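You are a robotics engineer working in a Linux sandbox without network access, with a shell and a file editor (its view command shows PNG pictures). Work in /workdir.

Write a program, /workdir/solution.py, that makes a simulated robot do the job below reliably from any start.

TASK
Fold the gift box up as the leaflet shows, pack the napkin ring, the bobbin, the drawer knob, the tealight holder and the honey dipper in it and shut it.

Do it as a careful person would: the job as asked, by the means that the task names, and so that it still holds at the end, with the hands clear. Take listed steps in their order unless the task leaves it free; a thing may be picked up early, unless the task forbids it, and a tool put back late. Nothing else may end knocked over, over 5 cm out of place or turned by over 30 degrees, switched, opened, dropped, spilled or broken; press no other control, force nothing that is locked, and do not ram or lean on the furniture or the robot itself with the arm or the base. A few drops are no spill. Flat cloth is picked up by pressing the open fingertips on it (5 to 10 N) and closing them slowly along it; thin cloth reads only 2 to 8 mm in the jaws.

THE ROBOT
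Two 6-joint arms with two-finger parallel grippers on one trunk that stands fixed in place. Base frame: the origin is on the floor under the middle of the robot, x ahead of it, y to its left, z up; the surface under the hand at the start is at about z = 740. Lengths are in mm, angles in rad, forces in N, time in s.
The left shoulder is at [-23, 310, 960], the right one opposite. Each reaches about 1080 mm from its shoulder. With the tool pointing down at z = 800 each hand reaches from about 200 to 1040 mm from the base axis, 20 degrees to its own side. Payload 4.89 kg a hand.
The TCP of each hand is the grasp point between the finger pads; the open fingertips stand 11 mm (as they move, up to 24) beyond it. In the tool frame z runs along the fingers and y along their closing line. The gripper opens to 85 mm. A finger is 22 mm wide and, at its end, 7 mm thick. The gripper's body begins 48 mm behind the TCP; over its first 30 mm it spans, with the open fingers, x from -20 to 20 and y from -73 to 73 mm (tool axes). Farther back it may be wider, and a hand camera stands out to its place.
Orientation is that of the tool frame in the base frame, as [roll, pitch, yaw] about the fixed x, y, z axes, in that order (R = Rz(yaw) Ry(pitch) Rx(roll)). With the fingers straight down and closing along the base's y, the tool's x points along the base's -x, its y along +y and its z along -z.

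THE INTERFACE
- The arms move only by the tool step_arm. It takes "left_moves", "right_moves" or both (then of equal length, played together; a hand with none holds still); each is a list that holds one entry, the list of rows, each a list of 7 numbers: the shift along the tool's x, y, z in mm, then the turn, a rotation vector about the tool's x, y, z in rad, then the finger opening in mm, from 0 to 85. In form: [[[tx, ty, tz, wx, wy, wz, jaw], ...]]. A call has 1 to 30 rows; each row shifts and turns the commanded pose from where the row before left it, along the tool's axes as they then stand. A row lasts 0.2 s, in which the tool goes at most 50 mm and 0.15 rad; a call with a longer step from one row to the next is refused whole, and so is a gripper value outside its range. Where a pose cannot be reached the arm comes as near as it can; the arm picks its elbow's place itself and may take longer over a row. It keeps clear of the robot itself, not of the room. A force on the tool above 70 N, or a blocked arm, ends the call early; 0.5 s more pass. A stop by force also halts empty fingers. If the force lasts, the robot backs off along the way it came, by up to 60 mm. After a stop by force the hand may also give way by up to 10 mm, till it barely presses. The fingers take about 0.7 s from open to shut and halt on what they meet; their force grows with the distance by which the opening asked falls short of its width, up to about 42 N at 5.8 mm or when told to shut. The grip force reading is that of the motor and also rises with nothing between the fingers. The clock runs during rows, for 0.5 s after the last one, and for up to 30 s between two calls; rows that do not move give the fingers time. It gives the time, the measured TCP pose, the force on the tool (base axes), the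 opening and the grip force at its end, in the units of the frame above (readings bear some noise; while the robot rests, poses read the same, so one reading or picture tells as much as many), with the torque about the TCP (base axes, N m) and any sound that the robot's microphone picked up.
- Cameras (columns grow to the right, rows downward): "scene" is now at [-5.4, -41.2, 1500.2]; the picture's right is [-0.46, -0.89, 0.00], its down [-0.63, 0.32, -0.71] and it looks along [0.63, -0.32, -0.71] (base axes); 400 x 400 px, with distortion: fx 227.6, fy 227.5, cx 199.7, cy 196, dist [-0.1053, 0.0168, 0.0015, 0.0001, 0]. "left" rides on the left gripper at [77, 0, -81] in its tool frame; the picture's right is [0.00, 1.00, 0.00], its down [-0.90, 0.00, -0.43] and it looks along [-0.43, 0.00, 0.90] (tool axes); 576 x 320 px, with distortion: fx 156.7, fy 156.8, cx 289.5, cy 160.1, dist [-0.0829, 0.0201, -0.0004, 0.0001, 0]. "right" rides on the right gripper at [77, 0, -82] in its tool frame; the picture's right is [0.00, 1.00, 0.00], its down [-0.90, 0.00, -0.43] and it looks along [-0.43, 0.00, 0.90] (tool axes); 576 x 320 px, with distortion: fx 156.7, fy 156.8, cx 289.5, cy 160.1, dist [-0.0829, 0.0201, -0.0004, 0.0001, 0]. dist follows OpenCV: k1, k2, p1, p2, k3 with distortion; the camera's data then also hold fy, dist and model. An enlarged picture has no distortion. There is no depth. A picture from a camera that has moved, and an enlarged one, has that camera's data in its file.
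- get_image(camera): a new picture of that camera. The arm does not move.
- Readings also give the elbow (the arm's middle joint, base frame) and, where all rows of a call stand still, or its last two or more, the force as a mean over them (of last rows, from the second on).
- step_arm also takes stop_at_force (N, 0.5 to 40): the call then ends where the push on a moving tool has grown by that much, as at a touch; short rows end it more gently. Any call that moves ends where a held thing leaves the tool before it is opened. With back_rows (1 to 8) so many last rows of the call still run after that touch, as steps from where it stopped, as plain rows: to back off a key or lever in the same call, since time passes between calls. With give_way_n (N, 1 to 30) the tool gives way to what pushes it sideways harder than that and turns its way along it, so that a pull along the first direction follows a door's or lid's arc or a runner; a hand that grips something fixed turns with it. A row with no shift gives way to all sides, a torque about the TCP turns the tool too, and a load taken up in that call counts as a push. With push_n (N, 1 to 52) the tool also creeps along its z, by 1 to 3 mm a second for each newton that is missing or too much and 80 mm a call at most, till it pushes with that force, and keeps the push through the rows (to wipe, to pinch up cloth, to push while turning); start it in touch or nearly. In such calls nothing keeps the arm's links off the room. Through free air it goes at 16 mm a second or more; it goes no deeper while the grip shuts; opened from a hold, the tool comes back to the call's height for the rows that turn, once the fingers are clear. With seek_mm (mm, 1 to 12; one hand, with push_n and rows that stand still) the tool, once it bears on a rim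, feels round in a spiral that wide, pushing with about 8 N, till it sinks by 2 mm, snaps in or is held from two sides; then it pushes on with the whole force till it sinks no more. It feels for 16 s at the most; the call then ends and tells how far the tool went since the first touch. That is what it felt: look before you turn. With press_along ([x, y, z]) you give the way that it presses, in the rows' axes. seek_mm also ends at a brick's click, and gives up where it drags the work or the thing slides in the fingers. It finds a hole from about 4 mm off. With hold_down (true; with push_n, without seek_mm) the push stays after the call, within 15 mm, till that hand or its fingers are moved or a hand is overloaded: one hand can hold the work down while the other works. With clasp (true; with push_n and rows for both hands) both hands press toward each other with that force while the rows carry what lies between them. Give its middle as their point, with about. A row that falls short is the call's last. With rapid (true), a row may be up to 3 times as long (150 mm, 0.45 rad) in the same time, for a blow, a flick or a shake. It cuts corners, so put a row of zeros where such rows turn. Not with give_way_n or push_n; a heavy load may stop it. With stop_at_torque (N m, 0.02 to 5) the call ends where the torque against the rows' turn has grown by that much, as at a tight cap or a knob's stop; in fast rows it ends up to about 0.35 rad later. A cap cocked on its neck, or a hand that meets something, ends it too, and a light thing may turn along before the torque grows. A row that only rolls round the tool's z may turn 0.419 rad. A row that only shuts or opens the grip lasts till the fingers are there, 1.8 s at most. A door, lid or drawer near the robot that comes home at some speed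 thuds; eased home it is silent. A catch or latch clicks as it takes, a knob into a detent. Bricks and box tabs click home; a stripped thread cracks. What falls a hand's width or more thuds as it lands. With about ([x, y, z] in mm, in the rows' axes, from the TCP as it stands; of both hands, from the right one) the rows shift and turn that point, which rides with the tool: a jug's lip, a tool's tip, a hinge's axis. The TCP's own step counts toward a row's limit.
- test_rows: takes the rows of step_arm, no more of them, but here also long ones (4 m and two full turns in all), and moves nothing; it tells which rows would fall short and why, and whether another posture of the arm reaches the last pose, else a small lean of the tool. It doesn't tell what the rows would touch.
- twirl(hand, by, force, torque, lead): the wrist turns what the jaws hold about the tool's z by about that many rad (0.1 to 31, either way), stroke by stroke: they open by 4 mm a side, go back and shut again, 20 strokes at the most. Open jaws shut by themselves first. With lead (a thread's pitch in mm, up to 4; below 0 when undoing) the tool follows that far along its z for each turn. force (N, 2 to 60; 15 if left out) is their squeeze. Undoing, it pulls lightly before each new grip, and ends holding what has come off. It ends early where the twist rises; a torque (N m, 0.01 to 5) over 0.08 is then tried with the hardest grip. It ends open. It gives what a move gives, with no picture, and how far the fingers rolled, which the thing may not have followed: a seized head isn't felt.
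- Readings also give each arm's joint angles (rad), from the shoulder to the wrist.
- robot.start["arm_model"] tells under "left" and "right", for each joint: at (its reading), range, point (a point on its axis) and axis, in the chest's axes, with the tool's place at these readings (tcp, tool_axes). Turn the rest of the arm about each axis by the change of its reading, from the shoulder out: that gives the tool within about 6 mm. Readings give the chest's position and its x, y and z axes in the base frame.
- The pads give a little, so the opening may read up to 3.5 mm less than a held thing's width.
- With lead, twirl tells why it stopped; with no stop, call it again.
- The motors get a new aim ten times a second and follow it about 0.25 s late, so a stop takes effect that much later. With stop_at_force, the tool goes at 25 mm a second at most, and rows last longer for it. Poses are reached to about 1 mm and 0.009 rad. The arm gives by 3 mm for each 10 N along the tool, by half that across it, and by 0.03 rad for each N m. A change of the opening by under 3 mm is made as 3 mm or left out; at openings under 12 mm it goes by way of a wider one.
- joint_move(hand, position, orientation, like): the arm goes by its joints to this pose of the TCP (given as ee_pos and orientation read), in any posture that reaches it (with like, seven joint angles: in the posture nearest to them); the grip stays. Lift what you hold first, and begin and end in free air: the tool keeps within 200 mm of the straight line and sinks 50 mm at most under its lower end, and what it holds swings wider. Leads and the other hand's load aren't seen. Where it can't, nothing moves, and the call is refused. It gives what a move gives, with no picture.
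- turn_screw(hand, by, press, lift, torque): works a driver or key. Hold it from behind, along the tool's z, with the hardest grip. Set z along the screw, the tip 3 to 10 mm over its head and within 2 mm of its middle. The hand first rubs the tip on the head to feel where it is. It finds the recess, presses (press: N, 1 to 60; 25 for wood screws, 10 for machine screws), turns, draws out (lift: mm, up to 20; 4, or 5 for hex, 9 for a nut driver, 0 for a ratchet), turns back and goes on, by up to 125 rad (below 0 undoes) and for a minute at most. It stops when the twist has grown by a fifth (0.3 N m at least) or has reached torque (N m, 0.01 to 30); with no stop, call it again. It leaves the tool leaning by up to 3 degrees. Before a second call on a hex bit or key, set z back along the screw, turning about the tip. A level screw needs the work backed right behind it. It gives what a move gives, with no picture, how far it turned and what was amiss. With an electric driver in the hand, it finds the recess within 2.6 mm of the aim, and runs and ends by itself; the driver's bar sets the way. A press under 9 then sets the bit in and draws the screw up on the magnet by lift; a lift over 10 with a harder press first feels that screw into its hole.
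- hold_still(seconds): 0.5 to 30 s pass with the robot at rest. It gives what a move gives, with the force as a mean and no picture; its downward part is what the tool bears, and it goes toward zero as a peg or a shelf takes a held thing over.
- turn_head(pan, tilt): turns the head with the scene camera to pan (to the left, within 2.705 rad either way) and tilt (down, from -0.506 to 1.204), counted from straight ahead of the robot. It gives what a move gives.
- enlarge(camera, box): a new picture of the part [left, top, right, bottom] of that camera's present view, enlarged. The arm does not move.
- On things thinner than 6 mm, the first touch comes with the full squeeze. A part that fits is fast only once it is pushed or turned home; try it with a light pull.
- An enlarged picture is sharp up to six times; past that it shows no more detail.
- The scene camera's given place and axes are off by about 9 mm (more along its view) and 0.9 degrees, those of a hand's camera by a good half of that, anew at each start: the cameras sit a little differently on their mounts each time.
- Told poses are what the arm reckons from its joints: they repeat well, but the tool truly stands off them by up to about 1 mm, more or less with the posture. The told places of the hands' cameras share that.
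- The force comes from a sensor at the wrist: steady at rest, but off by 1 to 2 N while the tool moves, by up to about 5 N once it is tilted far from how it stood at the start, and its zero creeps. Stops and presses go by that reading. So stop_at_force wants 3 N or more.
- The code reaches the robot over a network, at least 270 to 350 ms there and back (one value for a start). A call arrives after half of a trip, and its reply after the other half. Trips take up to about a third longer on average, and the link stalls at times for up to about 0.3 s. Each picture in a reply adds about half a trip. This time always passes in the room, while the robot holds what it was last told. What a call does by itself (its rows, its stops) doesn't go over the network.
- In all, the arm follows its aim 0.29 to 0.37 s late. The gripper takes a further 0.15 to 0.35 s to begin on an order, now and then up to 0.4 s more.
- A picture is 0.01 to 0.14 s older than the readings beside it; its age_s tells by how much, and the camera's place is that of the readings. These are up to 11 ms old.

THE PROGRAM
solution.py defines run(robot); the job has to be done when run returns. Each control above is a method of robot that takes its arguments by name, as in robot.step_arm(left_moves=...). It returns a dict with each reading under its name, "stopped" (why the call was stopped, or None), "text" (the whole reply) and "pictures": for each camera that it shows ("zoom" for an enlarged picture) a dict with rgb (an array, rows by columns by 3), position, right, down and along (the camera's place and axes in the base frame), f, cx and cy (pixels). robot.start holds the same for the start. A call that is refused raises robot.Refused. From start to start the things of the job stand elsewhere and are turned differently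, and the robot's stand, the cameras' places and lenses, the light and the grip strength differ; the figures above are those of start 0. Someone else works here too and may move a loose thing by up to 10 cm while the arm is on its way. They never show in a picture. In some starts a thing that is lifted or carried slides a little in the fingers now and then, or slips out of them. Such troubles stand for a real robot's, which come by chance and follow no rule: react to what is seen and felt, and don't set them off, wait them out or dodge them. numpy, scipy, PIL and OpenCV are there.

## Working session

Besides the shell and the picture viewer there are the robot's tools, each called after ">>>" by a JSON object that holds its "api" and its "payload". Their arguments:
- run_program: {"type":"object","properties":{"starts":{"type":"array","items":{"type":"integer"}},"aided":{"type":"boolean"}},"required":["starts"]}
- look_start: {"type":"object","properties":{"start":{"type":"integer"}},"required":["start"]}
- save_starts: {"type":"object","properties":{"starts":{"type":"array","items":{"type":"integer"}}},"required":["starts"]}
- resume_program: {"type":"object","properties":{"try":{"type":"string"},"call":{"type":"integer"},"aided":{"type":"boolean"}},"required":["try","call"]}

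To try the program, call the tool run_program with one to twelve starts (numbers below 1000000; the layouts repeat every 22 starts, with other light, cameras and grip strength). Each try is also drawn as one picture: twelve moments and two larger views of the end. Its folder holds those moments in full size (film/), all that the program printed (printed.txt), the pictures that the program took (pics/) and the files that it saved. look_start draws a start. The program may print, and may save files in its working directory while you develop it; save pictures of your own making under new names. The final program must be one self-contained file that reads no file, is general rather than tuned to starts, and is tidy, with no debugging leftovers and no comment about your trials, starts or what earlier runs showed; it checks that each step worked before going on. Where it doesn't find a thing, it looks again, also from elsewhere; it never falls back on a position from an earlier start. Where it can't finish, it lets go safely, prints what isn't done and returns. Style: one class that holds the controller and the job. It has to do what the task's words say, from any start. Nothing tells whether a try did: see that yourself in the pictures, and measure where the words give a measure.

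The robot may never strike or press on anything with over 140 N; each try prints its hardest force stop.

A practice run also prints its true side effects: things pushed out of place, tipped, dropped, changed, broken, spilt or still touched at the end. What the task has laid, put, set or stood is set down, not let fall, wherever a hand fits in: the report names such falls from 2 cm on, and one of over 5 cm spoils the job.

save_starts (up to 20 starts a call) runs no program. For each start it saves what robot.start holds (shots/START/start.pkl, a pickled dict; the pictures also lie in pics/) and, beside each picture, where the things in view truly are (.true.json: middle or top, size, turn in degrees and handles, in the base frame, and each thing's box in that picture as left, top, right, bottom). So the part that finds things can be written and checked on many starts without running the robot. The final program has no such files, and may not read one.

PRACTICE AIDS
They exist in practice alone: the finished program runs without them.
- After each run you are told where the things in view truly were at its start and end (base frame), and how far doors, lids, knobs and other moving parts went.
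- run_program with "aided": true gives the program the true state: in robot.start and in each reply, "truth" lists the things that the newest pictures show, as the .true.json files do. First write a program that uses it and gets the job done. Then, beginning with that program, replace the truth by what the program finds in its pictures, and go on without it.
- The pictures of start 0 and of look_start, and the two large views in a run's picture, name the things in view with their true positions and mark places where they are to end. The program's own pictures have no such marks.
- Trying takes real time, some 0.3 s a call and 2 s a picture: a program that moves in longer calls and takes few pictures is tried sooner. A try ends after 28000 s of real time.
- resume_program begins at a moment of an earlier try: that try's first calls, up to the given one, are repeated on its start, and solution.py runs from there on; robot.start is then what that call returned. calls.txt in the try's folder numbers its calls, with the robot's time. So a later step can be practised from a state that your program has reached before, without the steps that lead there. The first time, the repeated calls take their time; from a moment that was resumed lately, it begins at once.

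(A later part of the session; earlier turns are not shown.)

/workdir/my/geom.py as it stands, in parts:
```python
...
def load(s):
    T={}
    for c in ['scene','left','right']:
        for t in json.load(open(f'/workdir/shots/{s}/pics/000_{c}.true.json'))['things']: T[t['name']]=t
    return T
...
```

>>> {"api": "run_program", "payload": {"starts": [0,1,3,5,6,7,12,16,18,4,13,10], "aided": true}}

```text
start 0: the program ran to its end; ended at 23 s after 16 calls; force stops 0; side effects: none; picture: runs/061_start0/film.png
truly, at the start (base frame, mm): gift box middle [631.0, -224.0, 742.0], turned 11.0 degrees; napkin ring middle [700.0, -628.0, 751.0], turned -143.0 degrees; gift box inside top [631.0, -222.0, 743.0], turned 11.0 degrees; bobbin middle [533.0, -509.0, 752.0], turned -94.0 degrees; drawer knob middle [722.0, -516.0, 752.0], turned 5.0 degrees; tealight holder middle [903.0, -484.0, 751.0], turned 19.0 degrees; honey dipper middle [893.0, -601.0, 751.0], turned 82.0 degrees; gift box left lid wing middle [474.0, 0.0, 741.0], turned to 0.0 degrees (shut 90.0, open 0.0); gift box left back ear middle [489.0, -124.0, 742.0], turned to -0.0 degrees (shut 90.0, open 0.0); gift box lid middle [584.0, 18.0, 741.0], turned to 0.1 degrees (shut 90.0, open 0.0); gift box back wall middle [607.0, -100.0, 742.0], turned to -0.1 degrees (shut 90.0, open 0.0); gift box left side middle [512.0, -247.0, 742.0], turned to -0.0 degrees (shut 90.0, open 0.0); gift box lid flap middle [561.0, 132.0, 741.0], turned to -0.0 degrees (shut 90.0, open 0.0); gift box left front ear middle [537.0, -372.0, 742.0], turned to -0.0 degrees (shut 90.0, open 0.0); gift box inner wall middle [666.0, -400.0, 742.0], turned to 0.0 degrees (shut 90.0, open 0.0);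 gift box right lid wing middle [692.0, 43.0, 741.0], turned to 0.0 degrees (shut 90.0, open 0.0)
truly, at the end (base frame, mm): gift box middle [631.0, -224.0, 742.0], turned 11.0 degrees; napkin ring middle [700.0, -628.0, 751.0], turned -143.0 degrees; gift box inside top [631.0, -222.0, 743.0], turned 11.0 degrees; bobbin middle [533.0, -509.0, 752.0], turned -94.0 degrees; drawer knob middle [722.0, -516.0, 752.0], turned 5.0 degrees; tealight holder middle [903.0, -484.0, 751.0], turned 19.0 degrees; honey dipper middle [893.0, -601.0, 751.0], turned 82.0 degrees; gift box right side middle [749.0, -200.0, 742.0], turned to -0.0 degrees (shut 90.0, open 0.0); gift box right front ear middle [774.0, -326.0, 742.0], turned to -0.0 degrees (shut 90.0, open 0.0); gift box front wall middle [655.0, -347.0, 742.0], turned to -0.0 degrees (shut 90.0, open 0.0); gift box right back ear middle [725.0, -78.0, 742.0], turned to -0.0 degrees (shut 90.0, open 0.0); gift box back wall middle [607.0, -100.0, 742.0], turned to -0.1 degrees (shut 90.0, open 0.0); gift box wall top middle [660.0, -374.0, 742.0], turned to 0.0 degrees (shut 90.0, open 0.0); gift box inner wall middle [666.0, -400.0, 742.0], turned to 0.0 degrees (shut 90.0, open 0.0); gift box left side middle [512.0, -247.0, 742.0], turned to -0.0 degrees (shut 90.0, open 0.0); vane middle [545.0, 433.0, 768.0], turned -90.0 degrees
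truly, parts that move: gift box left lid wing turns from 90 (shut) to 0 (open) degrees: 0 at the start, 0 to 0 on the way, 0 at the end; gift box left back ear turns from 90 (shut) to 0 (open) degrees: -0 at the start, -0 to -0 on the way, -0 at the end; gift box lid turns from 90 (shut) to 0 (open) degrees: 0.1 at the start, 0.1 to 0.1 on the way, 0.1 at the end; gift box back wall turns from 90 (shut) to 0 (open) degrees: -0.1 at the start, -0.1 to -0.1 on the way, -0.1 at the end; gift box left side turns from 90 (shut) to 0 (open) degrees: -0 at the start, -0 to -0 on the way, -0 at the end; gift box lid flap turns from 90 (shut) to 0 (open) degrees: -0 at the start, -0 to -0 on the way, -0 at the end; gift box left front ear turns from 90 (shut) to 0 (open) degrees: -0 at the start, -0 to -0 on the way, -0 at the end; gift box inner wall turns from 90 (shut) to 0 (open) degrees: 0 at the start, 0 to 0 on the way, 0 at the end

start 1: the program ran to its end; ended at 22 s after 16 calls; force stops 0; side effects: none; picture: runs/061_start1/film.png
truly, at the start (base frame, mm): gift box middle [645.0, 525.0, 742.0], turned 90.0 degrees; napkin ring middle [965.0, 378.0, 751.0], turned -121.0 degrees; gift box inside top [643.0, 525.0, 743.0], turned 90.0 degrees; bobbin middle [815.0, 161.0, 752.0], turned 18.0 degrees; drawer knob middle [1050.0, 190.0, 752.0], turned 20.0 degrees; tealight holder middle [887.0, 342.0, 751.0], turned -85.0 degrees; honey dipper middle [896.0, 135.0, 751.0], turned 70.0 degrees; gift box back wall middle [519.0, 526.0, 742.0], turned to -0.1 degrees (shut 90.0, open 0.0); gift box right back ear middle [520.0, 647.0, 742.0], turned to -0.0 degrees (shut 90.0, open 0.0); gift box lid middle [398.0, 527.0, 741.0],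 turned to 0.1 degrees (shut 90.0, open 0.0); gift box right lid wing middle [396.0, 638.0, 741.0], turned to 0.0 degrees (shut 90.0, open 0.0); gift box left back ear middle [519.0, 406.0, 742.0], turned to -0.0 degrees (shut 90.0, open 0.0); gift box right side middle [645.0, 646.0, 742.0], turned to -0.0 degrees (shut 90.0, open 0.0); gift box left lid wing middle [395.0, 416.0, 741.0], turned to 0.0 degrees (shut 90.0, open 0.0); gift box left side middle [644.0, 405.0, 742.0], turned to -0.0 degrees (shut 90.0, open 0.0); gift box lid flap middle [282.0, 527.0, 741.0], turned to -0.0 degrees (shut 90.0, open 0.0)
truly, at the end (base frame, mm): gift box middle [645.0, 525.0, 742.0], turned 90.0 degrees; napkin ring middle [965.0, 378.0, 751.0], turned -121.0 degrees; gift box inside top [643.0, 525.0, 743.0], turned 90.0 degrees; bobbin middle [815.0, 161.0, 752.0], turned 18.0 degrees; drawer knob middle [1050.0, 190.0, 752.0], turned 20.0 degrees; tealight holder middle [887.0, 342.0, 751.0], turned -85.0 degrees; honey dipper middle [896.0, 135.0, 751.0], turned 70.0 degrees; gift box left back ear middle [519.0, 406.0, 742.0], turned to -0.0 degrees (shut 90.0, open 0.0); gift box left side middle [644.0, 405.0, 742.0], turned to -0.0 degrees (shut 90.0, open 0.0); gift box back wall middle [519.0, 526.0, 742.0], turned to -0.1 degrees (shut 90.0, open 0.0); gift box left lid wing middle [395.0, 416.0, 741.0], turned to 0.0 degrees (shut 90.0, open 0.0); gift box left front ear middle [771.0, 404.0, 742.0], turned to -0.0 degrees (shut 90.0, open 0.0); gift box lid middle [398.0, 527.0, 741.0], turned to 0.1 degrees (shut 90.0, open 0.0); gift box right lid wing middle [396.0, 638.0, 741.0], turned to 0.0 degrees (shut 90.0, open 0.0); gift box front wall middle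 [771.0, 525.0, 742.0], turned to -0.0 degrees (shut 90.0, open 0.0); gift box lid flap middle [282.0, 527.0, 741.0], turned to -0.0 degrees (shut 90.0, open 0.0)
truly, parts that move: gift box back wall turns from 90 (shut) to 0 (open) degrees: -0.1 at the start, -0.1 to -0.1 on the way, -0.1 at the end; gift box right back ear turns from 90 (shut) to 0 (open) degrees: -0 at the start, -0 to -0 on the way, -0 at the end; gift box lid turns from 90 (shut) to 0 (open) degrees: 0.1 at the start, 0.1 to 0.1 on the way, 0.1 at the end; gift box right lid wing turns from 90 (shut) to 0 (open) degrees: 0 at the start, 0 to 0 on the way, 0 at the end; gift box left back ear turns from 90 (shut) to 0 (open) degrees: -0 at the start, -0 to -0 on the way, -0 at the end; gift box right side turns from 90 (shut) to 0 (open) degrees: -0 at the start, -0 to -0 on the way, -0 at the end; gift box left lid wing turns from 90 (shut) to 0 (open) degrees: 0 at the start, 0 to 0 on the way, 0 at the end; gift box left side turns from 90 (shut) to 0 (open) degrees: -0 at the start, -0 to -0 on the way, -0 at the end

start 3: the program ran to its end; ended at 22 s after 16 calls; force stops 0; side effects: none; picture: runs/061_start3/film.png
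truly, at the start (base frame, mm): gift box middle [753.0, 306.0, 741.0], turned 39.0 degrees; napkin ring middle [921.0, 231.0, 754.0], turned 8.0 degrees; gift box inside top [752.0, 308.0, 743.0], turned 39.0 degrees; bobbin middle [955.0, 328.0, 752.0], turned 171.0 degrees; drawer knob middle [951.0, 115.0, 752.0], turned -108.0 degrees; tealight holder middle [1038.0, 282.0, 751.0], turned 34.0 degrees; honey dipper middle [774.0, 54.0, 751.0], turned 35.0 degrees; gift box lid middle [599.0, 499.0, 741.0], turned to 0.0 degrees (shut 90.0, open 0.0); gift box back wall middle [674.0, 405.0, 741.0], turned to -0.0 degrees (shut 90.0, open 0.0); gift box right lid wing middle [683.0, 571.0, 741.0], turned to 0.0 degrees (shut 90.0, open 0.0); gift box left lid wing middle [510.0, 432.0, 741.0], turned to 0.0 degrees (shut 90.0, open 0.0); gift box right back ear middle [768.0, 479.0, 741.0], turned to 0.0 degrees (shut 90.0, open 0.0); gift box left back ear middle [580.0, 329.0, 741.0], turned to 0.0 degrees (shut 90.0, open 0.0); gift box lid flap middle [526.0, 589.0, 741.0], turned to 0.0 degrees (shut 90.0, open 0.0); gift box right side middle [847.0, 382.0, 741.0], turned to 0.0 degrees (shut 90.0, open 0.0); gift box left side middle [658.0, 231.0, 741.0], turned to 0.0 degrees (shut 90.0, open 0.0)
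truly, at the end (base frame, mm): gift box middle [753.0, 306.0, 741.0], turned 39.0 degrees; napkin ring middle [921.0, 231.0, 754.0], turned 8.0 degrees; gift box inside top [752.0, 308.0, 743.0], turned 39.0 degrees; bobbin middle [955.0, 328.0, 752.0], turned 171.0 degrees; drawer knob middle [951.0, 115.0, 752.0], turned -108.0 degrees; tealight holder middle [1038.0, 282.0, 751.0], turned 34.0 degrees; honey dipper middle [774.0, 54.0, 751.0], turned 35.0 degrees; gift box left back ear middle [580.0, 329.0, 741.0], turned to 0.0 degrees (shut 90.0, open 0.0); gift box left side middle [658.0, 231.0, 741.0], turned to 0.0 degrees (shut 90.0, open 0.0); gift box back wall middle [674.0, 405.0, 741.0], turned to -0.0 degrees (shut 90.0, open 0.0); gift box left lid wing middle [510.0, 432.0, 741.0], turned to 0.0 degrees (shut 90.0, open 0.0); gift box lid middle [599.0, 499.0, 741.0], turned to 0.0 degrees (shut 90.0, open 0.0); gift box left front ear middle [738.0, 132.0, 741.0], turned to -0.0 degrees (shut 90.0, open 0.0); gift box right back ear middle [768.0, 479.0, 741.0], turned to 0.0 degrees (shut 90.0, open 0.0); gift box lid flap middle [526.0, 589.0, 741.0], turned to 0.0 degrees (shut 90.0, open 0.0); gift box front wall middle [831.0, 208.0, 741.0], turned to -0.0 degrees (shut 90.0, open 0.0)
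truly, parts that move: gift box lid turns from 90 (shut) to 0 (open) degrees: 0 at the start, 0 to 0 on the way, 0 at the end; gift box back wall turns from 90 (shut) to 0 (open) degrees: -0 at the start, -0 to -0 on the way, -0 at the end; gift box right lid wing turns from 90 (shut) to 0 (open) degrees: 0 at the start, 0 to 0 on the way, 0 at the end; gift box left lid wing turns from 90 (shut) to 0 (open) degrees: 0 at the start, 0 to 0 on the way, 0 at the end; gift box right back ear turns from 90 (shut) to 0 (open) degrees: 0 at the start, 0 to 0 on the way, 0 at the end; gift box left back ear turns from 90 (shut) to 0 (open) degrees: 0 at the start, 0 to 0 on the way, 0 at the end; gift box lid flap turns from 90 (shut) to 0 (open) degrees: 0 at the start, 0 to 0 on the way, 0 at the end; gift box right side turns from 90 (shut) to 0 (open) degrees: 0 at the start, 0 to 0 on the way, 0 at the end

start 5: the program ran to its end; ended at 23 s after 16 calls; force stops 0; side effects: none; picture: runs/061_start5/film.png
truly, at the start (base frame, mm): gift box middle [699.0, 420.0, 742.0], turned 23.0 degrees; napkin ring middle [845.0, 39.0, 751.0], turned -7.0 degrees; gift box inside top [698.0, 421.0, 743.0], turned 23.0 degrees; bobbin middle [939.0, 270.0, 752.0], turned 171.0 degrees; drawer knob middle [973.0, 146.0, 752.0], turned -112.0 degrees; tealight holder middle [1026.0, 200.0, 751.0], turned -174.0 degrees; honey dipper middle [882.0, 130.0, 751.0], turned -31.0 degrees; gift box left back ear middle [539.0, 489.0, 742.0], turned to -0.0 degrees (shut 90.0, open 0.0); gift box left lid wing middle [500.0, 608.0, 741.0], turned to 0.0 degrees (shut 90.0, open 0.0); gift box back wall middle [650.0, 536.0, 742.0], turned to -0.1 degrees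 (shut 90.0, open 0.0); gift box lid middle [604.0, 647.0, 741.0], turned to 0.1 degrees (shut 90.0, open 0.0); gift box left side middle [587.0, 373.0, 742.0], turned to -0.0 degrees (shut 90.0, open 0.0); gift box right back ear middle [762.0, 582.0, 742.0], turned to -0.0 degrees (shut 90.0, open 0.0); gift box lid flap middle [559.0, 754.0, 741.0], turned to -0.0 degrees (shut 90.0, open 0.0); gift box right lid wing middle [705.0, 693.0, 741.0], turned to 0.0 degrees (shut 90.0, open 0.0); gift box right side middle [810.0, 466.0, 742.0], turned to -0.0 degrees (shut 90.0, open 0.0)
truly, at the end (base frame, mm): gift box middle [699.0, 420.0, 742.0], turned 23.0 degrees; napkin ring middle [845.0, 39.0, 751.0], turned -7.0 degrees; gift box inside top [698.0, 421.0, 743.0], turned 23.0 degrees; bobbin middle [939.0, 270.0, 752.0], turned 171.0 degrees; drawer knob middle [973.0, 146.0, 752.0], turned -112.0 degrees; tealight holder middle [1026.0, 200.0, 751.0], turned -174.0 degrees; honey dipper middle [882.0, 130.0, 751.0], turned -31.0 degrees; gift box left side middle [587.0, 373.0, 742.0], turned to -0.0 degrees (shut 90.0, open 0.0); gift box left front ear middle [636.0, 256.0, 742.0], turned to -0.0 degrees (shut 90.0, open 0.0); gift box left back ear middle [539.0, 489.0, 742.0], turned to -0.0 degrees (shut 90.0, open 0.0); gift box front wall middle [747.0, 304.0, 742.0], turned to -0.0 degrees (shut 90.0, open 0.0); gift box wall top middle [757.0, 278.0, 742.0], turned to 0.0 degrees (shut 90.0, open 0.0); gift box back wall middle [650.0, 536.0, 742.0], turned to -0.1 degrees (shut 90.0, open 0.0); gift box inner wall middle [768.0, 254.0, 742.0], turned to 0.0 degrees (shut 90.0, open 0.0); gift box left lid wing middle [500.0, 608.0, 741.0],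 turned to 0.0 degrees (shut 90.0, open 0.0); gift box right side middle [810.0, 466.0, 742.0], turned to -0.0 degrees (shut 90.0, open 0.0)
truly, parts that move: gift box left back ear turns from 90 (shut) to 0 (open) degrees: -0 at the start, -0 to -0 on the way, -0 at the end; gift box left lid wing turns from 90 (shut) to 0 (open) degrees: 0 at the start, 0 to 0 on the way, 0 at the end; gift box back wall turns from 90 (shut) to 0 (open) degrees: -0.1 at the start, -0.1 to -0.1 on the way, -0.1 at the end; gift box lid turns from 90 (shut) to 0 (open) degrees: 0.1 at the start, 0.1 to 0.1 on the way, 0.1 at the end; gift box left side turns from 90 (shut) to 0 (open) degrees: -0 at the start, -0 to -0 on the way, -0 at the end; gift box right back ear turns from 90 (shut) to 0 (open) degrees: -0 at the start, -0 to -0 on the way, -0 at the end; gift box lid flap turns from 90 (shut) to 0 (open) degrees: -0 at the start, -0 to -0 on the way, -0 at the end; gift box right lid wing turns from 90 (shut) to 0 (open) degrees: 0 at the start, 0 to 0 on the way, 0 at the end

start 6: the program ran to its end; ended at 23 s after 16 calls; force stops 0; side effects: none; picture: runs/061_start6/film.png
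truly, at the start (base frame, mm): gift box middle [801.0, 324.0, 741.0], turned 26.0 degrees; napkin ring middle [886.0, 77.0, 751.0], turned -81.0 degrees; gift box inside top [801.0, 325.0, 743.0], turned 26.0 degrees; bobbin middle [988.0, 106.0, 752.0], turned -123.0 degrees; drawer knob middle [998.0, 261.0, 754.0], turned 143.0 degrees; tealight holder middle [948.0, 5.0, 751.0], turned -142.0 degrees; honey dipper middle [1083.0, 193.0, 751.0], turned -175.0 degrees; gift box left back ear middle [638.0, 384.0, 741.0], turned to 0.0 degrees (shut 90.0, open 0.0); gift box back wall middle [747.0, 437.0, 741.0], turned to -0.0 degrees (shut 90.0, open 0.0); gift box left lid wing middle [593.0, 500.0, 741.0], turned to 0.0 degrees (shut 90.0, open 0.0); gift box left side middle [693.0, 271.0, 741.0], turned to 0.0 degrees (shut 90.0, open 0.0); gift box lid middle [694.0, 545.0, 741.0], turned to 0.0 degrees (shut 90.0, open 0.0); gift box right back ear middle [855.0, 489.0, 741.0], turned to 0.0 degrees (shut 90.0, open 0.0); gift box right lid wing middle [792.0, 597.0, 741.0], turned to 0.0 degrees (shut 90.0, open 0.0); gift box lid flap middle [643.0, 650.0, 741.0], turned to 0.0 degrees (shut 90.0, open 0.0); gift box right side middle [910.0, 377.0, 741.0], turned to -0.0 degrees (shut 90.0, open 0.0)
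truly, at the end (base frame, mm): gift box middle [801.0, 324.0, 741.0], turned 26.0 degrees; napkin ring middle [886.0, 77.0, 751.0], turned -81.0 degrees; gift box inside top [801.0, 325.0, 743.0], turned 26.0 degrees; bobbin middle [988.0, 106.0, 752.0], turned -123.0 degrees; drawer knob middle [998.0, 261.0, 754.0], turned 143.0 degrees; tealight holder middle [948.0, 5.0, 751.0], turned -142.0 degrees; honey dipper middle [1083.0, 193.0, 751.0], turned -175.0 degrees; gift box left side middle [693.0, 271.0, 741.0], turned to 0.0 degrees (shut 90.0, open 0.0); gift box left front ear middle [749.0, 157.0, 741.0], turned to -0.0 degrees (shut 90.0, open 0.0); gift box left back ear middle [638.0, 384.0, 741.0], turned to 0.0 degrees (shut 90.0, open 0.0); gift box front wall middle [856.0, 211.0, 741.0], turned to -0.0 degrees (shut 90.0, open 0.0); gift box back wall middle [747.0, 437.0, 741.0], turned to -0.0 degrees (shut 90.0, open 0.0); gift box wall top middle [868.0, 186.0, 741.0], turned to -0.0 degrees (shut 90.0, open 0.0); gift box inner wall middle [880.0, 162.0, 741.0], turned to 0.0 degrees (shut 90.0, open 0.0); gift box right side middle [910.0, 377.0, 741.0], turned to -0.0 degrees (shut 90.0, open 0.0); gift box left lid wing middle [593.0, 500.0, 741.0], turned to 0.0 degrees (shut 90.0, open 0.0)
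truly, parts that move: gift box left back ear turns from 90 (shut) to 0 (open) degrees: 0 at the start, 0 to 0 on the way, 0 at the end; gift box back wall turns from 90 (shut) to 0 (open) degrees: -0 at the start, -0 to -0 on the way, -0 at the end; gift box left lid wing turns from 90 (shut) to 0 (open) degrees: 0 at the start, 0 to 0 on the way, 0 at the end; gift box left side turns from 90 (shut) to 0 (open) degrees: 0 at the start, 0 to 0 on the way, 0 at the end; gift box lid turns from 90 (shut) to 0 (open) degrees: 0 at the start, 0 to 0 on the way, 0 at the end; gift box right back ear turns from 90 (shut) to 0 (open) degrees: 0 at the start, 0 to 0 on the way, 0 at the end; gift box right lid wing turns from 90 (shut) to 0 (open) degrees: 0 at the start, 0 to 0 on the way, 0 at the end; gift box lid flap turns from 90 (shut) to 0 (open) degrees: 0 at the start, 0 to 0 on the way, 0 at the end

start 7: the program ran to its end; ended at 23 s after 16 calls; force stops 0; side effects: none; picture: runs/061_start7/film.png
truly, at the start (base frame, mm): gift box middle [740.0, 289.0, 741.0], turned 36.0 degrees; napkin ring middle [1092.0, 231.0, 751.0], turned -107.0 degrees; gift box inside top [739.0, 291.0, 743.0], turned 36.0 degrees; bobbin middle [831.0, 19.0, 752.0], turned -10.0 degrees; drawer knob middle [944.0, 337.0, 752.0], turned 116.0 degrees; tealight holder middle [1019.0, 141.0, 751.0], turned -37.0 degrees; honey dipper middle [892.0, 152.0, 753.0], turned 145.0 degrees; gift box left back ear middle [569.0, 321.0, 741.0], turned to 0.0 degrees (shut 90.0, open 0.0); gift box left lid wing middle [504.0, 427.0, 741.0], turned to 0.0 degrees (shut 90.0, open 0.0); gift box back wall middle [666.0, 392.0, 741.0], turned to -0.0 degrees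 (shut 90.0, open 0.0); gift box lid middle [596.0, 489.0, 741.0], turned to 0.0 degrees (shut 90.0, open 0.0); gift box left side middle [642.0, 219.0, 741.0], turned to 0.0 degrees (shut 90.0, open 0.0); gift box left front ear middle [716.0, 116.0, 741.0], turned to -0.0 degrees (shut 90.0, open 0.0); gift box lid flap middle [528.0, 583.0, 741.0], turned to 0.0 degrees (shut 90.0, open 0.0); gift box right lid wing middle [684.0, 557.0, 741.0], turned to 0.0 degrees (shut 90.0, open 0.0); gift box right back ear middle [764.0, 461.0, 741.0], turned to 0.0 degrees (shut 90.0, open 0.0)
truly, at the end (base frame, mm): gift box middle [740.0, 289.0, 741.0], turned 36.0 degrees; napkin ring middle [1092.0, 231.0, 751.0], turned -107.0 degrees; gift box inside top [739.0, 291.0, 743.0], turned 36.0 degrees; bobbin middle [831.0, 19.0, 752.0], turned -10.0 degrees; drawer knob middle [944.0, 337.0, 752.0], turned 116.0 degrees; tealight holder middle [1019.0, 141.0, 751.0], turned -37.0 degrees; honey dipper middle [892.0, 152.0, 753.0], turned 145.0 degrees; gift box left side middle [642.0, 219.0, 741.0], turned to 0.0 degrees (shut 90.0, open 0.0); gift box left back ear middle [569.0, 321.0, 741.0], turned to 0.0 degrees (shut 90.0, open 0.0); gift box back wall middle [666.0, 392.0, 741.0], turned to -0.0 degrees (shut 90.0, open 0.0); gift box left front ear middle [716.0, 116.0, 741.0], turned to -0.0 degrees (shut 90.0, open 0.0); gift box front wall middle [813.0, 187.0, 741.0], turned to -0.0 degrees (shut 90.0, open 0.0); gift box wall top middle [829.0, 165.0, 741.0], turned to 0.0 degrees (shut 90.0, open 0.0); gift box right side middle [837.0, 360.0, 741.0], turned to 0.0 degrees (shut 90.0, open 0.0); gift box inner wall middle [845.0, 143.0, 741.0], turned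 to 0.0 degrees (shut 90.0, open 0.0); gift box lid flap middle [528.0, 583.0, 741.0], turned to 0.0 degrees (shut 90.0, open 0.0)
truly, parts that move: gift box left back ear turns from 90 (shut) to 0 (open) degrees: 0 at the start, 0 to 0 on the way, 0 at the end; gift box left lid wing turns from 90 (shut) to 0 (open) degrees: 0 at the start, 0 to 0 on the way, 0 at the end; gift box back wall turns from 90 (shut) to 0 (open) degrees: -0 at the start, -0 to -0 on the way, -0 at the end; gift box lid turns from 90 (shut) to 0 (open) degrees: 0 at the start, 0 to 0 on the way, 0 at the end; gift box left side turns from 90 (shut) to 0 (open) degrees: 0 at the start, 0 to 0 on the way, 0 at the end; gift box left front ear turns from 90 (shut) to 0 (open) degrees: -0 at the start, -0 to -0 on the way, -0 at the end; gift box lid flap turns from 90 (shut) to 0 (open) degrees: 0 at the start, 0 to 0 on the way, 0 at the end; gift box right lid wing turns from 90 (shut) to 0 (open) degrees: 0 at the start, 0 to 0 on the way, 0 at the end

start 12: the program ran to its end; ended at 22 s after 16 calls; force stops 0; side effects: none; picture: runs/061_start12/film.png
truly, at the start (base frame, mm): gift box middle [692.0, 354.0, 741.0], turned 82.0 degrees; napkin ring middle [913.0, 176.0, 751.0], turned -137.0 degrees; gift box inside top [691.0, 354.0, 743.0], turned 82.0 degrees; bobbin middle [1064.0, 129.0, 752.0], turned 169.0 degrees; drawer knob middle [1000.0, 214.0, 752.0], turned -65.0 degrees; tealight holder middle [770.0, 136.0, 751.0], turned -68.0 degrees; honey dipper middle [847.0, 30.0, 751.0], turned 84.0 degrees; gift box back wall middle [568.0, 371.0, 741.0], turned to -0.0 degrees (shut 90.0, open 0.0); gift box lid middle [448.0, 388.0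, 741.0], turned to 0.0 degrees (shut 90.0, open 0.0); gift box left back ear middle [552.0, 252.0, 741.0], turned to 0.0 degrees (shut 90.0, open 0.0); gift box left lid wing middle [430.0, 279.0, 741.0], turned to 0.0 degrees (shut 90.0, open 0.0); gift box right back ear middle [585.0, 491.0, 741.0], turned to 0.0 degrees (shut 90.0, open 0.0); gift box right lid wing middle [460.0, 498.0, 741.0], turned to 0.0 degrees (shut 90.0, open 0.0); gift box lid flap middle [334.0, 404.0, 741.0], turned to 0.0 degrees (shut 90.0, open 0.0); gift box left side middle [676.0, 235.0, 741.0], turned to 0.0 degrees (shut 90.0, open 0.0); gift box right side middle [709.0, 474.0, 741.0], turned to 0.0 degrees (shut 90.0, open 0.0)
truly, at the end (base frame, mm): gift box middle [692.0, 354.0, 741.0], turned 82.0 degrees; napkin ring middle [913.0, 176.0, 751.0], turned -137.0 degrees; gift box inside top [691.0, 354.0, 743.0], turned 82.0 degrees; bobbin middle [1064.0, 129.0, 752.0], turned 169.0 degrees; drawer knob middle [1000.0, 214.0, 752.0], turned -65.0 degrees; tealight holder middle [770.0, 136.0, 751.0], turned -68.0 degrees; honey dipper middle [847.0, 30.0, 751.0], turned 84.0 degrees; gift box back wall middle [568.0, 371.0, 741.0], turned to -0.0 degrees (shut 90.0, open 0.0); gift box left back ear middle [552.0, 252.0, 741.0], turned to 0.0 degrees (shut 90.0, open 0.0); gift box lid middle [448.0, 388.0, 741.0], turned to 0.0 degrees (shut 90.0, open 0.0); gift box right back ear middle [585.0, 491.0, 741.0], turned to 0.0 degrees (shut 90.0, open 0.0); gift box left lid wing middle [430.0, 279.0, 741.0], turned to 0.0 degrees (shut 90.0, open 0.0); gift box left side middle [676.0, 235.0, 741.0], turned to 0.0 degrees (shut 90.0, open 0.0); gift box right lid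 wing middle [460.0, 498.0, 741.0], turned to 0.0 degrees (shut 90.0, open 0.0); gift box right side middle [709.0, 474.0, 741.0], turned to 0.0 degrees (shut 90.0, open 0.0); gift box lid flap middle [334.0, 404.0, 741.0], turned to 0.0 degrees (shut 90.0, open 0.0)
truly, parts that move: gift box back wall turns from 90 (shut) to 0 (open) degrees: -0 at the start, -0 to -0 on the way, -0 at the end; gift box lid turns from 90 (shut) to 0 (open) degrees: 0 at the start, 0 to 0 on the way, 0 at the end; gift box left back ear turns from 90 (shut) to 0 (open) degrees: 0 at the start, 0 to 0 on the way, 0 at the end; gift box left lid wing turns from 90 (shut) to 0 (open) degrees: 0 at the start, 0 to 0 on the way, 0 at the end; gift box right back ear turns from 90 (shut) to 0 (open) degrees: 0 at the start, 0 to 0 on the way, 0 at the end; gift box right lid wing turns from 90 (shut) to 0 (open) degrees: 0 at the start, 0 to 0 on the way, 0 at the end; gift box lid flap turns from 90 (shut) to 0 (open) degrees: 0 at the start, 0 to 0 on the way, 0 at the end; gift box left side turns from 90 (shut) to 0 (open) degrees: 0 at the start, 0 to 0 on the way, 0 at the end

start 16: the program ran to its end; ended at 22 s after 16 calls; force stops 0; side effects: none; picture: runs/061_start16/film.png
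truly, at the start (base frame, mm): gift box middle [746.0, 207.0, 741.0], turned 53.0 degrees; napkin ring middle [1022.0, 186.0, 751.0], turned 85.0 degrees; gift box inside top [744.0, 208.0, 743.0], turned 53.0 degrees; bobbin middle [881.0, 124.0, 755.0], turned 32.0 degrees; drawer knob middle [991.0, 92.0, 752.0], turned -140.0 degrees; tealight holder middle [1112.0, 269.0, 751.0], turned -147.0 degrees; honey dipper middle [843.0, 25.0, 752.0], turned -35.0 degrees; gift box lid middle [548.0, 354.0, 741.0], turned to 0.0 degrees (shut 90.0, open 0.0); gift box right lid wing middle [612.0, 445.0, 741.0], turned to 0.0 degrees (shut 90.0, open 0.0); gift box back wall middle [645.0, 282.0, 741.0], turned to -0.0 degrees (shut 90.0, open 0.0); gift box right back ear middle [717.0, 378.0, 741.0], turned to 0.0 degrees (shut 90.0, open 0.0); gift box left lid wing middle [479.0, 267.0, 741.0], turned to 0.0 degrees (shut 90.0, open 0.0); gift box lid flap middle [455.0, 423.0, 741.0], turned to 0.0 degrees (shut 90.0, open 0.0); gift box left back ear middle [573.0, 185.0, 741.0], turned to 0.0 degrees (shut 90.0, open 0.0); gift box right side middle [818.0, 304.0, 741.0], turned to 0.0 degrees (shut 90.0, open 0.0); gift box left side middle [674.0, 110.0, 741.0], turned to 0.0 degrees (shut 90.0, open 0.0)
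truly, at the end (base frame, mm): gift box middle [746.0, 207.0, 741.0], turned 53.0 degrees; napkin ring middle [1022.0, 186.0, 751.0], turned 85.0 degrees; gift box inside top [744.0, 208.0, 743.0], turned 53.0 degrees; bobbin middle [881.0, 124.0, 755.0], turned 32.0 degrees; drawer knob middle [991.0, 92.0, 752.0], turned -140.0 degrees; tealight holder middle [1112.0, 269.0, 751.0], turned -147.0 degrees; honey dipper middle [843.0, 25.0, 752.0], turned -35.0 degrees; gift box back wall middle [645.0, 282.0, 741.0], turned to -0.0 degrees (shut 90.0, open 0.0); gift box left side middle [674.0, 110.0, 741.0], turned to 0.0 degrees (shut 90.0, open 0.0); gift box left back ear middle [573.0, 185.0, 741.0], turned to 0.0 degrees (shut 90.0, open 0.0); gift box right side middle [818.0, 304.0, 741.0], turned to 0.0 degrees (shut 90.0, open 0.0); gift box right back ear middle [717.0, 378.0, 741.0], turned to 0.0 degrees (shut 90.0, open 0.0); gift box front wall middle [847.0, 132.0, 741.0], turned to -0.0 degrees (shut 90.0, open 0.0); gift box left front ear middle [776.0, 34.0, 741.0], turned to 0.0 degrees (shut 90.0, open 0.0); gift box lid middle [548.0, 354.0, 741.0], turned to 0.0 degrees (shut 90.0, open 0.0); gift box wall top middle [869.0, 115.0, 741.0], turned to 0.0 degrees (shut 90.0, open 0.0)
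truly, parts that move: gift box lid turns from 90 (shut) to 0 (open) degrees: 0 at the start, 0 to 0 on the way, 0 at the end; gift box right lid wing turns from 90 (shut) to 0 (open) degrees: 0 at the start, 0 to 0 on the way, 0 at the end; gift box back wall turns from 90 (shut) to 0 (open) degrees: -0 at the start, -0 to -0 on the way, -0 at the end; gift box right back ear turns from 90 (shut) to 0 (open) degrees: 0 at the start, 0 to 0 on the way, 0 at the end; gift box left lid wing turns from 90 (shut) to 0 (open) degrees: 0 at the start, 0 to 0 on the way, 0 at the end; gift box lid flap turns from 90 (shut) to 0 (open) degrees: 0 at the start, 0 to 0 on the way, 0 at the end; gift box left back ear turns from 90 (shut) to 0 (open) degrees: 0 at the start, 0 to 0 on the way, 0 at the end; gift box right side turns from 90 (shut) to 0 (open) degrees: 0 at the start, 0 to 0 on the way, 0 at the end

start 18: the program ran to its end; ended at 24 s after 16 calls; force stops 0; side effects: none; picture: runs/061_start18/film.png
truly, at the start (base frame, mm): gift box middle [618.0, 467.0, 742.0], turned 20.0 degrees; napkin ring middle [702.0, 125.0, 751.0], turned 5.0 degrees; gift box inside top [618.0, 469.0, 743.0], turned 20.0 degrees; bobbin middle [884.0, 40.0, 752.0], turned -78.0 degrees; drawer knob middle [1004.0, 130.0, 752.0], turned -110.0 degrees; tealight holder middle [934.0, 199.0, 751.0], turned 149.0 degrees; honey dipper middle [867.0, 348.0, 751.0], turned 51.0 degrees; gift box left side middle [505.0, 426.0, 742.0], turned to -0.0 degrees (shut 90.0, open 0.0); gift box left front ear middle [548.0, 306.0, 742.0], turned to -0.0 degrees (shut 90.0, open 0.0); gift box front wall middle [661.0, 349.0, 742.0], turned to -0.0 degrees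 (shut 90.0, open 0.0); gift box wall top middle [670.0, 323.0, 742.0], turned to 0.0 degrees (shut 90.0, open 0.0); gift box inner wall middle [679.0, 298.0, 742.0], turned to 0.0 degrees (shut 90.0, open 0.0); gift box left back ear middle [463.0, 544.0, 742.0], turned to -0.0 degrees (shut 90.0, open 0.0); gift box back wall middle [576.0, 585.0, 742.0], turned to -0.1 degrees (shut 90.0, open 0.0); gift box right side middle [732.0, 508.0, 742.0], turned to -0.0 degrees (shut 90.0, open 0.0); gift box right front ear middle [775.0, 388.0, 742.0], turned to -0.0 degrees (shut 90.0, open 0.0)
truly, at the end (base frame, mm): gift box middle [618.0, 467.0, 742.0], turned 20.0 degrees; napkin ring middle [702.0, 125.0, 751.0], turned 5.0 degrees; gift box inside top [618.0, 469.0, 743.0], turned 20.0 degrees; bobbin middle [884.0, 40.0, 752.0], turned -78.0 degrees; drawer knob middle [1004.0, 130.0, 752.0], turned -110.0 degrees; tealight holder middle [934.0, 199.0, 751.0], turned 149.0 degrees; honey dipper middle [867.0, 348.0, 751.0], turned 51.0 degrees; gift box left side middle [505.0, 426.0, 742.0], turned to -0.0 degrees (shut 90.0, open 0.0); gift box left front ear middle [548.0, 306.0, 742.0], turned to -0.0 degrees (shut 90.0, open 0.0); gift box left back ear middle [463.0, 544.0, 742.0], turned to -0.0 degrees (shut 90.0, open 0.0); gift box front wall middle [661.0, 349.0, 742.0], turned to -0.0 degrees (shut 90.0, open 0.0); gift box wall top middle [670.0, 323.0, 742.0], turned to 0.0 degrees (shut 90.0, open 0.0); gift box back wall middle [576.0, 585.0, 742.0], turned to -0.1 degrees (shut 90.0, open 0.0); gift box inner wall middle [679.0, 298.0, 742.0], turned to 0.0 degrees (shut 90.0, open 0.0); gift box left lid wing middle [430.0, 664.0, 741.0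], turned to 0.0 degrees (shut 90.0, open 0.0); gift box right side middle [732.0, 508.0, 742.0], turned to -0.0 degrees (shut 90.0, open 0.0)
truly, parts that move: gift box left side turns from 90 (shut) to 0 (open) degrees: -0 at the start, -0 to -0 on the way, -0 at the end; gift box left front ear turns from 90 (shut) to 0 (open) degrees: -0 at the start, -0 to -0 on the way, -0 at the end; gift box front wall turns from 90 (shut) to 0 (open) degrees: -0 at the start, -0 to -0 on the way, -0 at the end; gift box wall top turns from 90 (shut) to 0 (open) degrees: 0 at the start, 0 to 0 on the way, 0 at the end; gift box inner wall turns from 90 (shut) to 0 (open) degrees: 0 at the start, 0 to 0 on the way, 0 at the end; gift box left back ear turns from 90 (shut) to 0 (open) degrees: -0 at the start, -0 to -0 on the way, -0 at the end; gift box back wall turns from 90 (shut) to 0 (open) degrees: -0.1 at the start, -0.1 to -0.1 on the way, -0.1 at the end; gift box right side turns from 90 (shut) to 0 (open) degrees: -0 at the start, -0 to -0 on the way, -0 at the end

start 4: the program ran to its end; ended at 24 s after 16 calls; force stops 0; side effects: none; picture: runs/061_start4/film.png
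truly, at the start (base frame, mm): gift box middle [618.0, -180.0, 741.0], turned 22.0 degrees; napkin ring middle [668.0, -522.0, 751.0], turned -101.0 degrees; gift box inside top [617.0, -178.0, 743.0], turned 22.0 degrees; bobbin middle [820.0, -599.0, 752.0], turned 119.0 degrees; drawer knob middle [853.0, -504.0, 752.0], turned -8.0 degrees; tealight holder middle [693.0, -419.0, 751.0], turned -27.0 degrees; honey dipper middle [586.0, -500.0, 751.0], turned 117.0 degrees; gift box left back ear middle [459.0, -108.0, 741.0], turned to 0.0 degrees (shut 90.0, open 0.0); gift box left lid wing middle [421.0, 10.0, 741.0], turned to 0.0 degrees (shut 90.0, open 0.0); gift box back wall middle [571.0, -63.0, 741.0], turned to -0.0 degrees (shut 90.0, open 0.0); gift box lid middle [526.0, 49.0, 741.0], turned to 0.0 degrees (shut 90.0, open 0.0); gift box left side middle [506.0, -225.0, 741.0], turned to 0.0 degrees (shut 90.0, open 0.0); gift box right back ear middle [683.0, -18.0, 741.0], turned to 0.0 degrees (shut 90.0, open 0.0); gift box right lid wing middle [627.0, 93.0, 741.0], turned to 0.0 degrees (shut 90.0, open 0.0); gift box lid flap middle [482.0, 156.0, 741.0], turned to 0.0 degrees (shut 90.0, open 0.0); gift box right side middle [729.0, -135.0, 741.0], turned to 0.0 degrees (shut 90.0, open 0.0)
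truly, at the end (base frame, mm): gift box middle [618.0, -180.0, 741.0], turned 22.0 degrees; napkin ring middle [668.0, -522.0, 751.0], turned -101.0 degrees; gift box inside top [617.0, -178.0, 743.0], turned 22.0 degrees; bobbin middle [820.0, -599.0, 752.0], turned 119.0 degrees; drawer knob middle [853.0, -504.0, 752.0], turned -8.0 degrees; tealight holder middle [693.0, -419.0, 751.0], turned -27.0 degrees; honey dipper middle [586.0, -500.0, 751.0], turned 117.0 degrees; gift box right side middle [729.0, -135.0, 741.0], turned to 0.0 degrees (shut 90.0, open 0.0); gift box front wall middle [665.0, -296.0, 741.0], turned to -0.0 degrees (shut 90.0, open 0.0); gift box right front ear middle [777.0, -253.0, 741.0], turned to -0.0 degrees (shut 90.0, open 0.0); gift box wall top middle [675.0, -322.0, 741.0], turned to -0.0 degrees (shut 90.0, open 0.0); gift box right back ear middle [683.0, -18.0, 741.0], turned to 0.0 degrees (shut 90.0, open 0.0); gift box back wall middle [571.0, -63.0, 741.0], turned to -0.0 degrees (shut 90.0, open 0.0); gift box inner wall middle [685.0, -347.0, 741.0], turned to 0.0 degrees (shut 90.0, open 0.0); vane middle [545.0, 483.0, 768.0], turned -90.0 degrees; gift box left side middle [506.0, -225.0, 741.0], turned to 0.0 degrees (shut 90.0, open 0.0)
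truly, parts that move: gift box left back ear turns from 90 (shut) to 0 (open) degrees: 0 at the start, 0 to 0 on the way, 0 at the end; gift box left lid wing turns from 90 (shut) to 0 (open) degrees: 0 at the start, 0 to 0 on the way, 0 at the end; gift box back wall turns from 90 (shut) to 0 (open) degrees: -0 at the start, -0 to -0 on the way, -0 at the end; gift box lid turns from 90 (shut) to 0 (open) degrees: 0 at the start, 0 to 0 on the way, 0 at the end; gift box left side turns from 90 (shut) to 0 (open) degrees: 0 at the start, 0 to 0 on the way, 0 at the end; gift box right back ear turns from 90 (shut) to 0 (open) degrees: 0 at the start, 0 to 0 on the way, 0 at the end; gift box right lid wing turns from 90 (shut) to 0 (open) degrees: 0 at the start, 0 to 0 on the way, 0 at the end; gift box lid flap turns from 90 (shut) to 0 (open) degrees: 0 at the start, 0 to 0 on the way, 0 at the end

start 13: the program ran to its end; ended at 23 s after 16 calls; force stops 0; side effects: none; picture: runs/061_start13/film.png
truly, at the start (base frame, mm): gift box middle [781.0, 449.0, 741.0], turned 50.0 degrees; napkin ring middle [1017.0, 197.0, 751.0], turned 178.0 degrees; gift box inside top [779.0, 450.0, 743.0], turned 50.0 degrees; bobbin middle [850.0, 183.0, 752.0], turned -176.0 degrees; drawer knob middle [933.0, 96.0, 752.0], turned -35.0 degrees; tealight holder middle [929.0, 225.0, 751.0], turned 41.0 degrees; honey dipper middle [732.0, 158.0, 751.0], turned -172.0 degrees; gift box left lid wing middle [518.0, 524.0, 741.0], turned to 0.0 degrees (shut 90.0, open 0.0); gift box left back ear middle [607.0, 437.0, 741.0], turned to 0.0 degrees (shut 90.0, open 0.0); gift box lid middle [592.0, 607.0, 741.0], turned to 0.0 degrees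 (shut 90.0, open 0.0); gift box back wall middle [684.0, 530.0, 741.0], turned to -0.0 degrees (shut 90.0, open 0.0); gift box left side middle [703.0, 356.0, 741.0], turned to 0.0 degrees (shut 90.0, open 0.0); gift box lid flap middle [503.0, 681.0, 741.0], turned to 0.0 degrees (shut 90.0, open 0.0); gift box right lid wing middle [660.0, 694.0, 741.0], turned to 0.0 degrees (shut 90.0, open 0.0); gift box right back ear middle [762.0, 622.0, 741.0], turned to 0.0 degrees (shut 90.0, open 0.0); gift box left front ear middle [801.0, 275.0, 741.0], turned to -0.0 degrees (shut 90.0, open 0.0)
truly, at the end (base frame, mm): gift box middle [781.0, 449.0, 741.0], turned 50.0 degrees; napkin ring middle [1017.0, 197.0, 751.0], turned 178.0 degrees; gift box inside top [779.0, 450.0, 743.0], turned 50.0 degrees; bobbin middle [850.0, 183.0, 752.0], turned -176.0 degrees; drawer knob middle [933.0, 96.0, 752.0], turned -35.0 degrees; tealight holder middle [929.0, 225.0, 751.0], turned 41.0 degrees; honey dipper middle [732.0, 158.0, 751.0], turned -172.0 degrees; gift box left side middle [703.0, 356.0, 741.0], turned to 0.0 degrees (shut 90.0, open 0.0); gift box left front ear middle [801.0, 275.0, 741.0], turned to -0.0 degrees (shut 90.0, open 0.0); gift box left back ear middle [607.0, 437.0, 741.0], turned to 0.0 degrees (shut 90.0, open 0.0); gift box front wall middle [877.0, 368.0, 741.0], turned to -0.0 degrees (shut 90.0, open 0.0); gift box wall top middle [898.0, 351.0, 741.0], turned to 0.0 degrees (shut 90.0, open 0.0); gift box back wall middle [684.0, 530.0, 741.0], turned to -0.0 degrees (shut 90.0, open 0.0); gift box inner wall middle [919.0, 334.0, 741.0], turned to 0.0 degrees (shut 90.0, open 0.0); gift box left lid wing middle [518.0, 524.0, 741.0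], turned to 0.0 degrees (shut 90.0, open 0.0); gift box lid flap middle [503.0, 681.0, 741.0], turned to 0.0 degrees (shut 90.0, open 0.0)
truly, parts that move: gift box left lid wing turns from 90 (shut) to 0 (open) degrees: 0 at the start, 0 to 0 on the way, 0 at the end; gift box left back ear turns from 90 (shut) to 0 (open) degrees: 0 at the start, 0 to 0 on the way, 0 at the end; gift box lid turns from 90 (shut) to 0 (open) degrees: 0 at the start, 0 to 0 on the way, 0 at the end; gift box back wall turns from 90 (shut) to 0 (open) degrees: -0 at the start, -0 to -0 on the way, -0 at the end; gift box left side turns from 90 (shut) to 0 (open) degrees: 0 at the start, 0 to 0 on the way, 0 at the end; gift box lid flap turns from 90 (shut) to 0 (open) degrees: 0 at the start, 0 to 0 on the way, 0 at the end; gift box right lid wing turns from 90 (shut) to 0 (open) degrees: 0 at the start, 0 to 0 on the way, 0 at the end; gift box right back ear turns from 90 (shut) to 0 (open) degrees: 0 at the start, 0 to 0 on the way, 0 at the end

start 10: the program ran to its end; ended at 24 s after 16 calls; force stops 0; side effects: none; picture: runs/061_start10/film.png
truly, at the start (base frame, mm): gift box middle [576.0, 468.0, 742.0], turned 68.0 degrees; napkin ring middle [876.0, 293.0, 751.0], turned 143.0 degrees; gift box inside top [575.0, 468.0, 743.0], turned 68.0 degrees; bobbin middle [999.0, 379.0, 752.0], turned 4.0 degrees; drawer knob middle [972.0, 251.0, 752.0], turned -117.0 degrees; tealight holder middle [923.0, 178.0, 751.0], turned -179.0 degrees; honey dipper middle [822.0, 80.0, 751.0], turned 81.0 degrees; gift box back wall middle [460.0, 515.0, 742.0], turned to -0.1 degrees (shut 90.0, open 0.0); gift box left back ear middle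 [415.0, 404.0, 742.0], turned to -0.0 degrees (shut 90.0, open 0.0); gift box left side middle [531.0, 356.0, 742.0], turned to -0.0 degrees (shut 90.0, open 0.0); gift box right back ear middle [506.0, 627.0, 742.0], turned to -0.0 degrees (shut 90.0, open 0.0); gift box right side middle [622.0, 579.0, 742.0], turned to -0.0 degrees (shut 90.0, open 0.0); gift box lid middle [348.0, 561.0, 741.0], turned to 0.1 degrees (shut 90.0, open 0.0); gift box front wall middle [693.0, 420.0, 742.0], turned to -0.0 degrees (shut 90.0, open 0.0); gift box left lid wing middle [303.0, 459.0, 741.0], turned to 0.0 degrees (shut 90.0, open 0.0); gift box left front ear middle [649.0, 308.0, 742.0], turned to -0.0 degrees (shut 90.0, open 0.0)
truly, at the end (base frame, mm): gift box middle [576.0, 468.0, 742.0], turned 68.0 degrees; napkin ring middle [876.0, 293.0, 751.0], turned 143.0 degrees; gift box inside top [575.0, 468.0, 743.0], turned 68.0 degrees; bobbin middle [999.0, 379.0, 752.0], turned 4.0 degrees; drawer knob middle [972.0, 251.0, 752.0], turned -117.0 degrees; tealight holder middle [923.0, 178.0, 751.0], turned -179.0 degrees; honey dipper middle [822.0, 80.0, 751.0], turned 81.0 degrees; gift box left back ear middle [415.0, 404.0, 742.0], turned to -0.0 degrees (shut 90.0, open 0.0); gift box left side middle [531.0, 356.0, 742.0], turned to -0.0 degrees (shut 90.0, open 0.0); gift box back wall middle [460.0, 515.0, 742.0], turned to -0.1 degrees (shut 90.0, open 0.0); gift box left lid wing middle [303.0, 459.0, 741.0], turned to 0.0 degrees (shut 90.0, open 0.0); gift box lid middle [348.0, 561.0, 741.0], turned to 0.1 degrees (shut 90.0, open 0.0); gift box left front ear middle [649.0, 308.0, 742.0], turned to -0.0 degrees (shut 90.0, open 0.0); gift box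 right lid wing middle [387.0, 665.0, 741.0], turned to 0.0 degrees (shut 90.0, open 0.0); gift box right back ear middle [506.0, 627.0, 742.0], turned to -0.0 degrees (shut 90.0, open 0.0); gift box front wall middle [693.0, 420.0, 742.0], turned to -0.0 degrees (shut 90.0, open 0.0)
truly, parts that move: gift box back wall turns from 90 (shut) to 0 (open) degrees: -0.1 at the start, -0.1 to -0.1 on the way, -0.1 at the end; gift box left back ear turns from 90 (shut) to 0 (open) degrees: -0 at the start, -0 to -0 on the way, -0 at the end; gift box left side turns from 90 (shut) to 0 (open) degrees: -0 at the start, -0 to -0 on the way, -0 at the end; gift box right back ear turns from 90 (shut) to 0 (open) degrees: -0 at the start, -0 to -0 on the way, -0 at the end; gift box right side turns from 90 (shut) to 0 (open) degrees: -0 at the start, -0 to -0 on the way, -0 at the end; gift box lid turns from 90 (shut) to 0 (open) degrees: 0.1 at the start, 0.1 to 0.1 on the way, 0.1 at the end; gift box front wall turns from 90 (shut) to 0 (open) degrees: -0 at the start, -0 to -0 on the way, -0 at the end; gift box left lid wing turns from 90 (shut) to 0 (open) degrees: 0 at the start, 0 to 0 on the way, 0 at the end
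```

```bash
cd /workdir; ls runs | tail -12; cat runs/06[2-3]*/log.txt | cut -c1-200; ls runs/062*
```

```text
061_start0
061_start1
061_start10
061_start12
061_start13
061_start16
061_start18
061_start3
061_start4
061_start5
061_start6
061_start7cat: 'runs/06[2-3]*/log.txt': No such file or directory
ls: cannot access 'runs/062*': No such file or directory
```

```bash
cd /workdir; ls runs/061_start1 | tr '\n' ' '; python3 - <<'EOF'
import cv2,glob,pickle,numpy as np
rows=[]
for s in (0,1,6,16):
    V=[pickle.load(open(f,'rb')) for f in sorted(glob.glob(f'runs/061_start{s}/v*.pkl'))]
    ims=[list(v['reply']['pictures'].values())[0]['rgb'][...,::-1] for v in V]
    rows.append(np.hstack([cv2.resize(ims[0],(320,320)),ims[2],ims[6]]))
cv2.imwrite('my/a.png',np.vstack(rows))
EOF
```

```text
calls.txt film film.png log.txt pics printed.txt solution.py v003.pkl v004.pkl v006.pkl v007.pkl v009.pkl v010.pkl v012.pkl v013.pkl v015.pkl v016.pkl 
```

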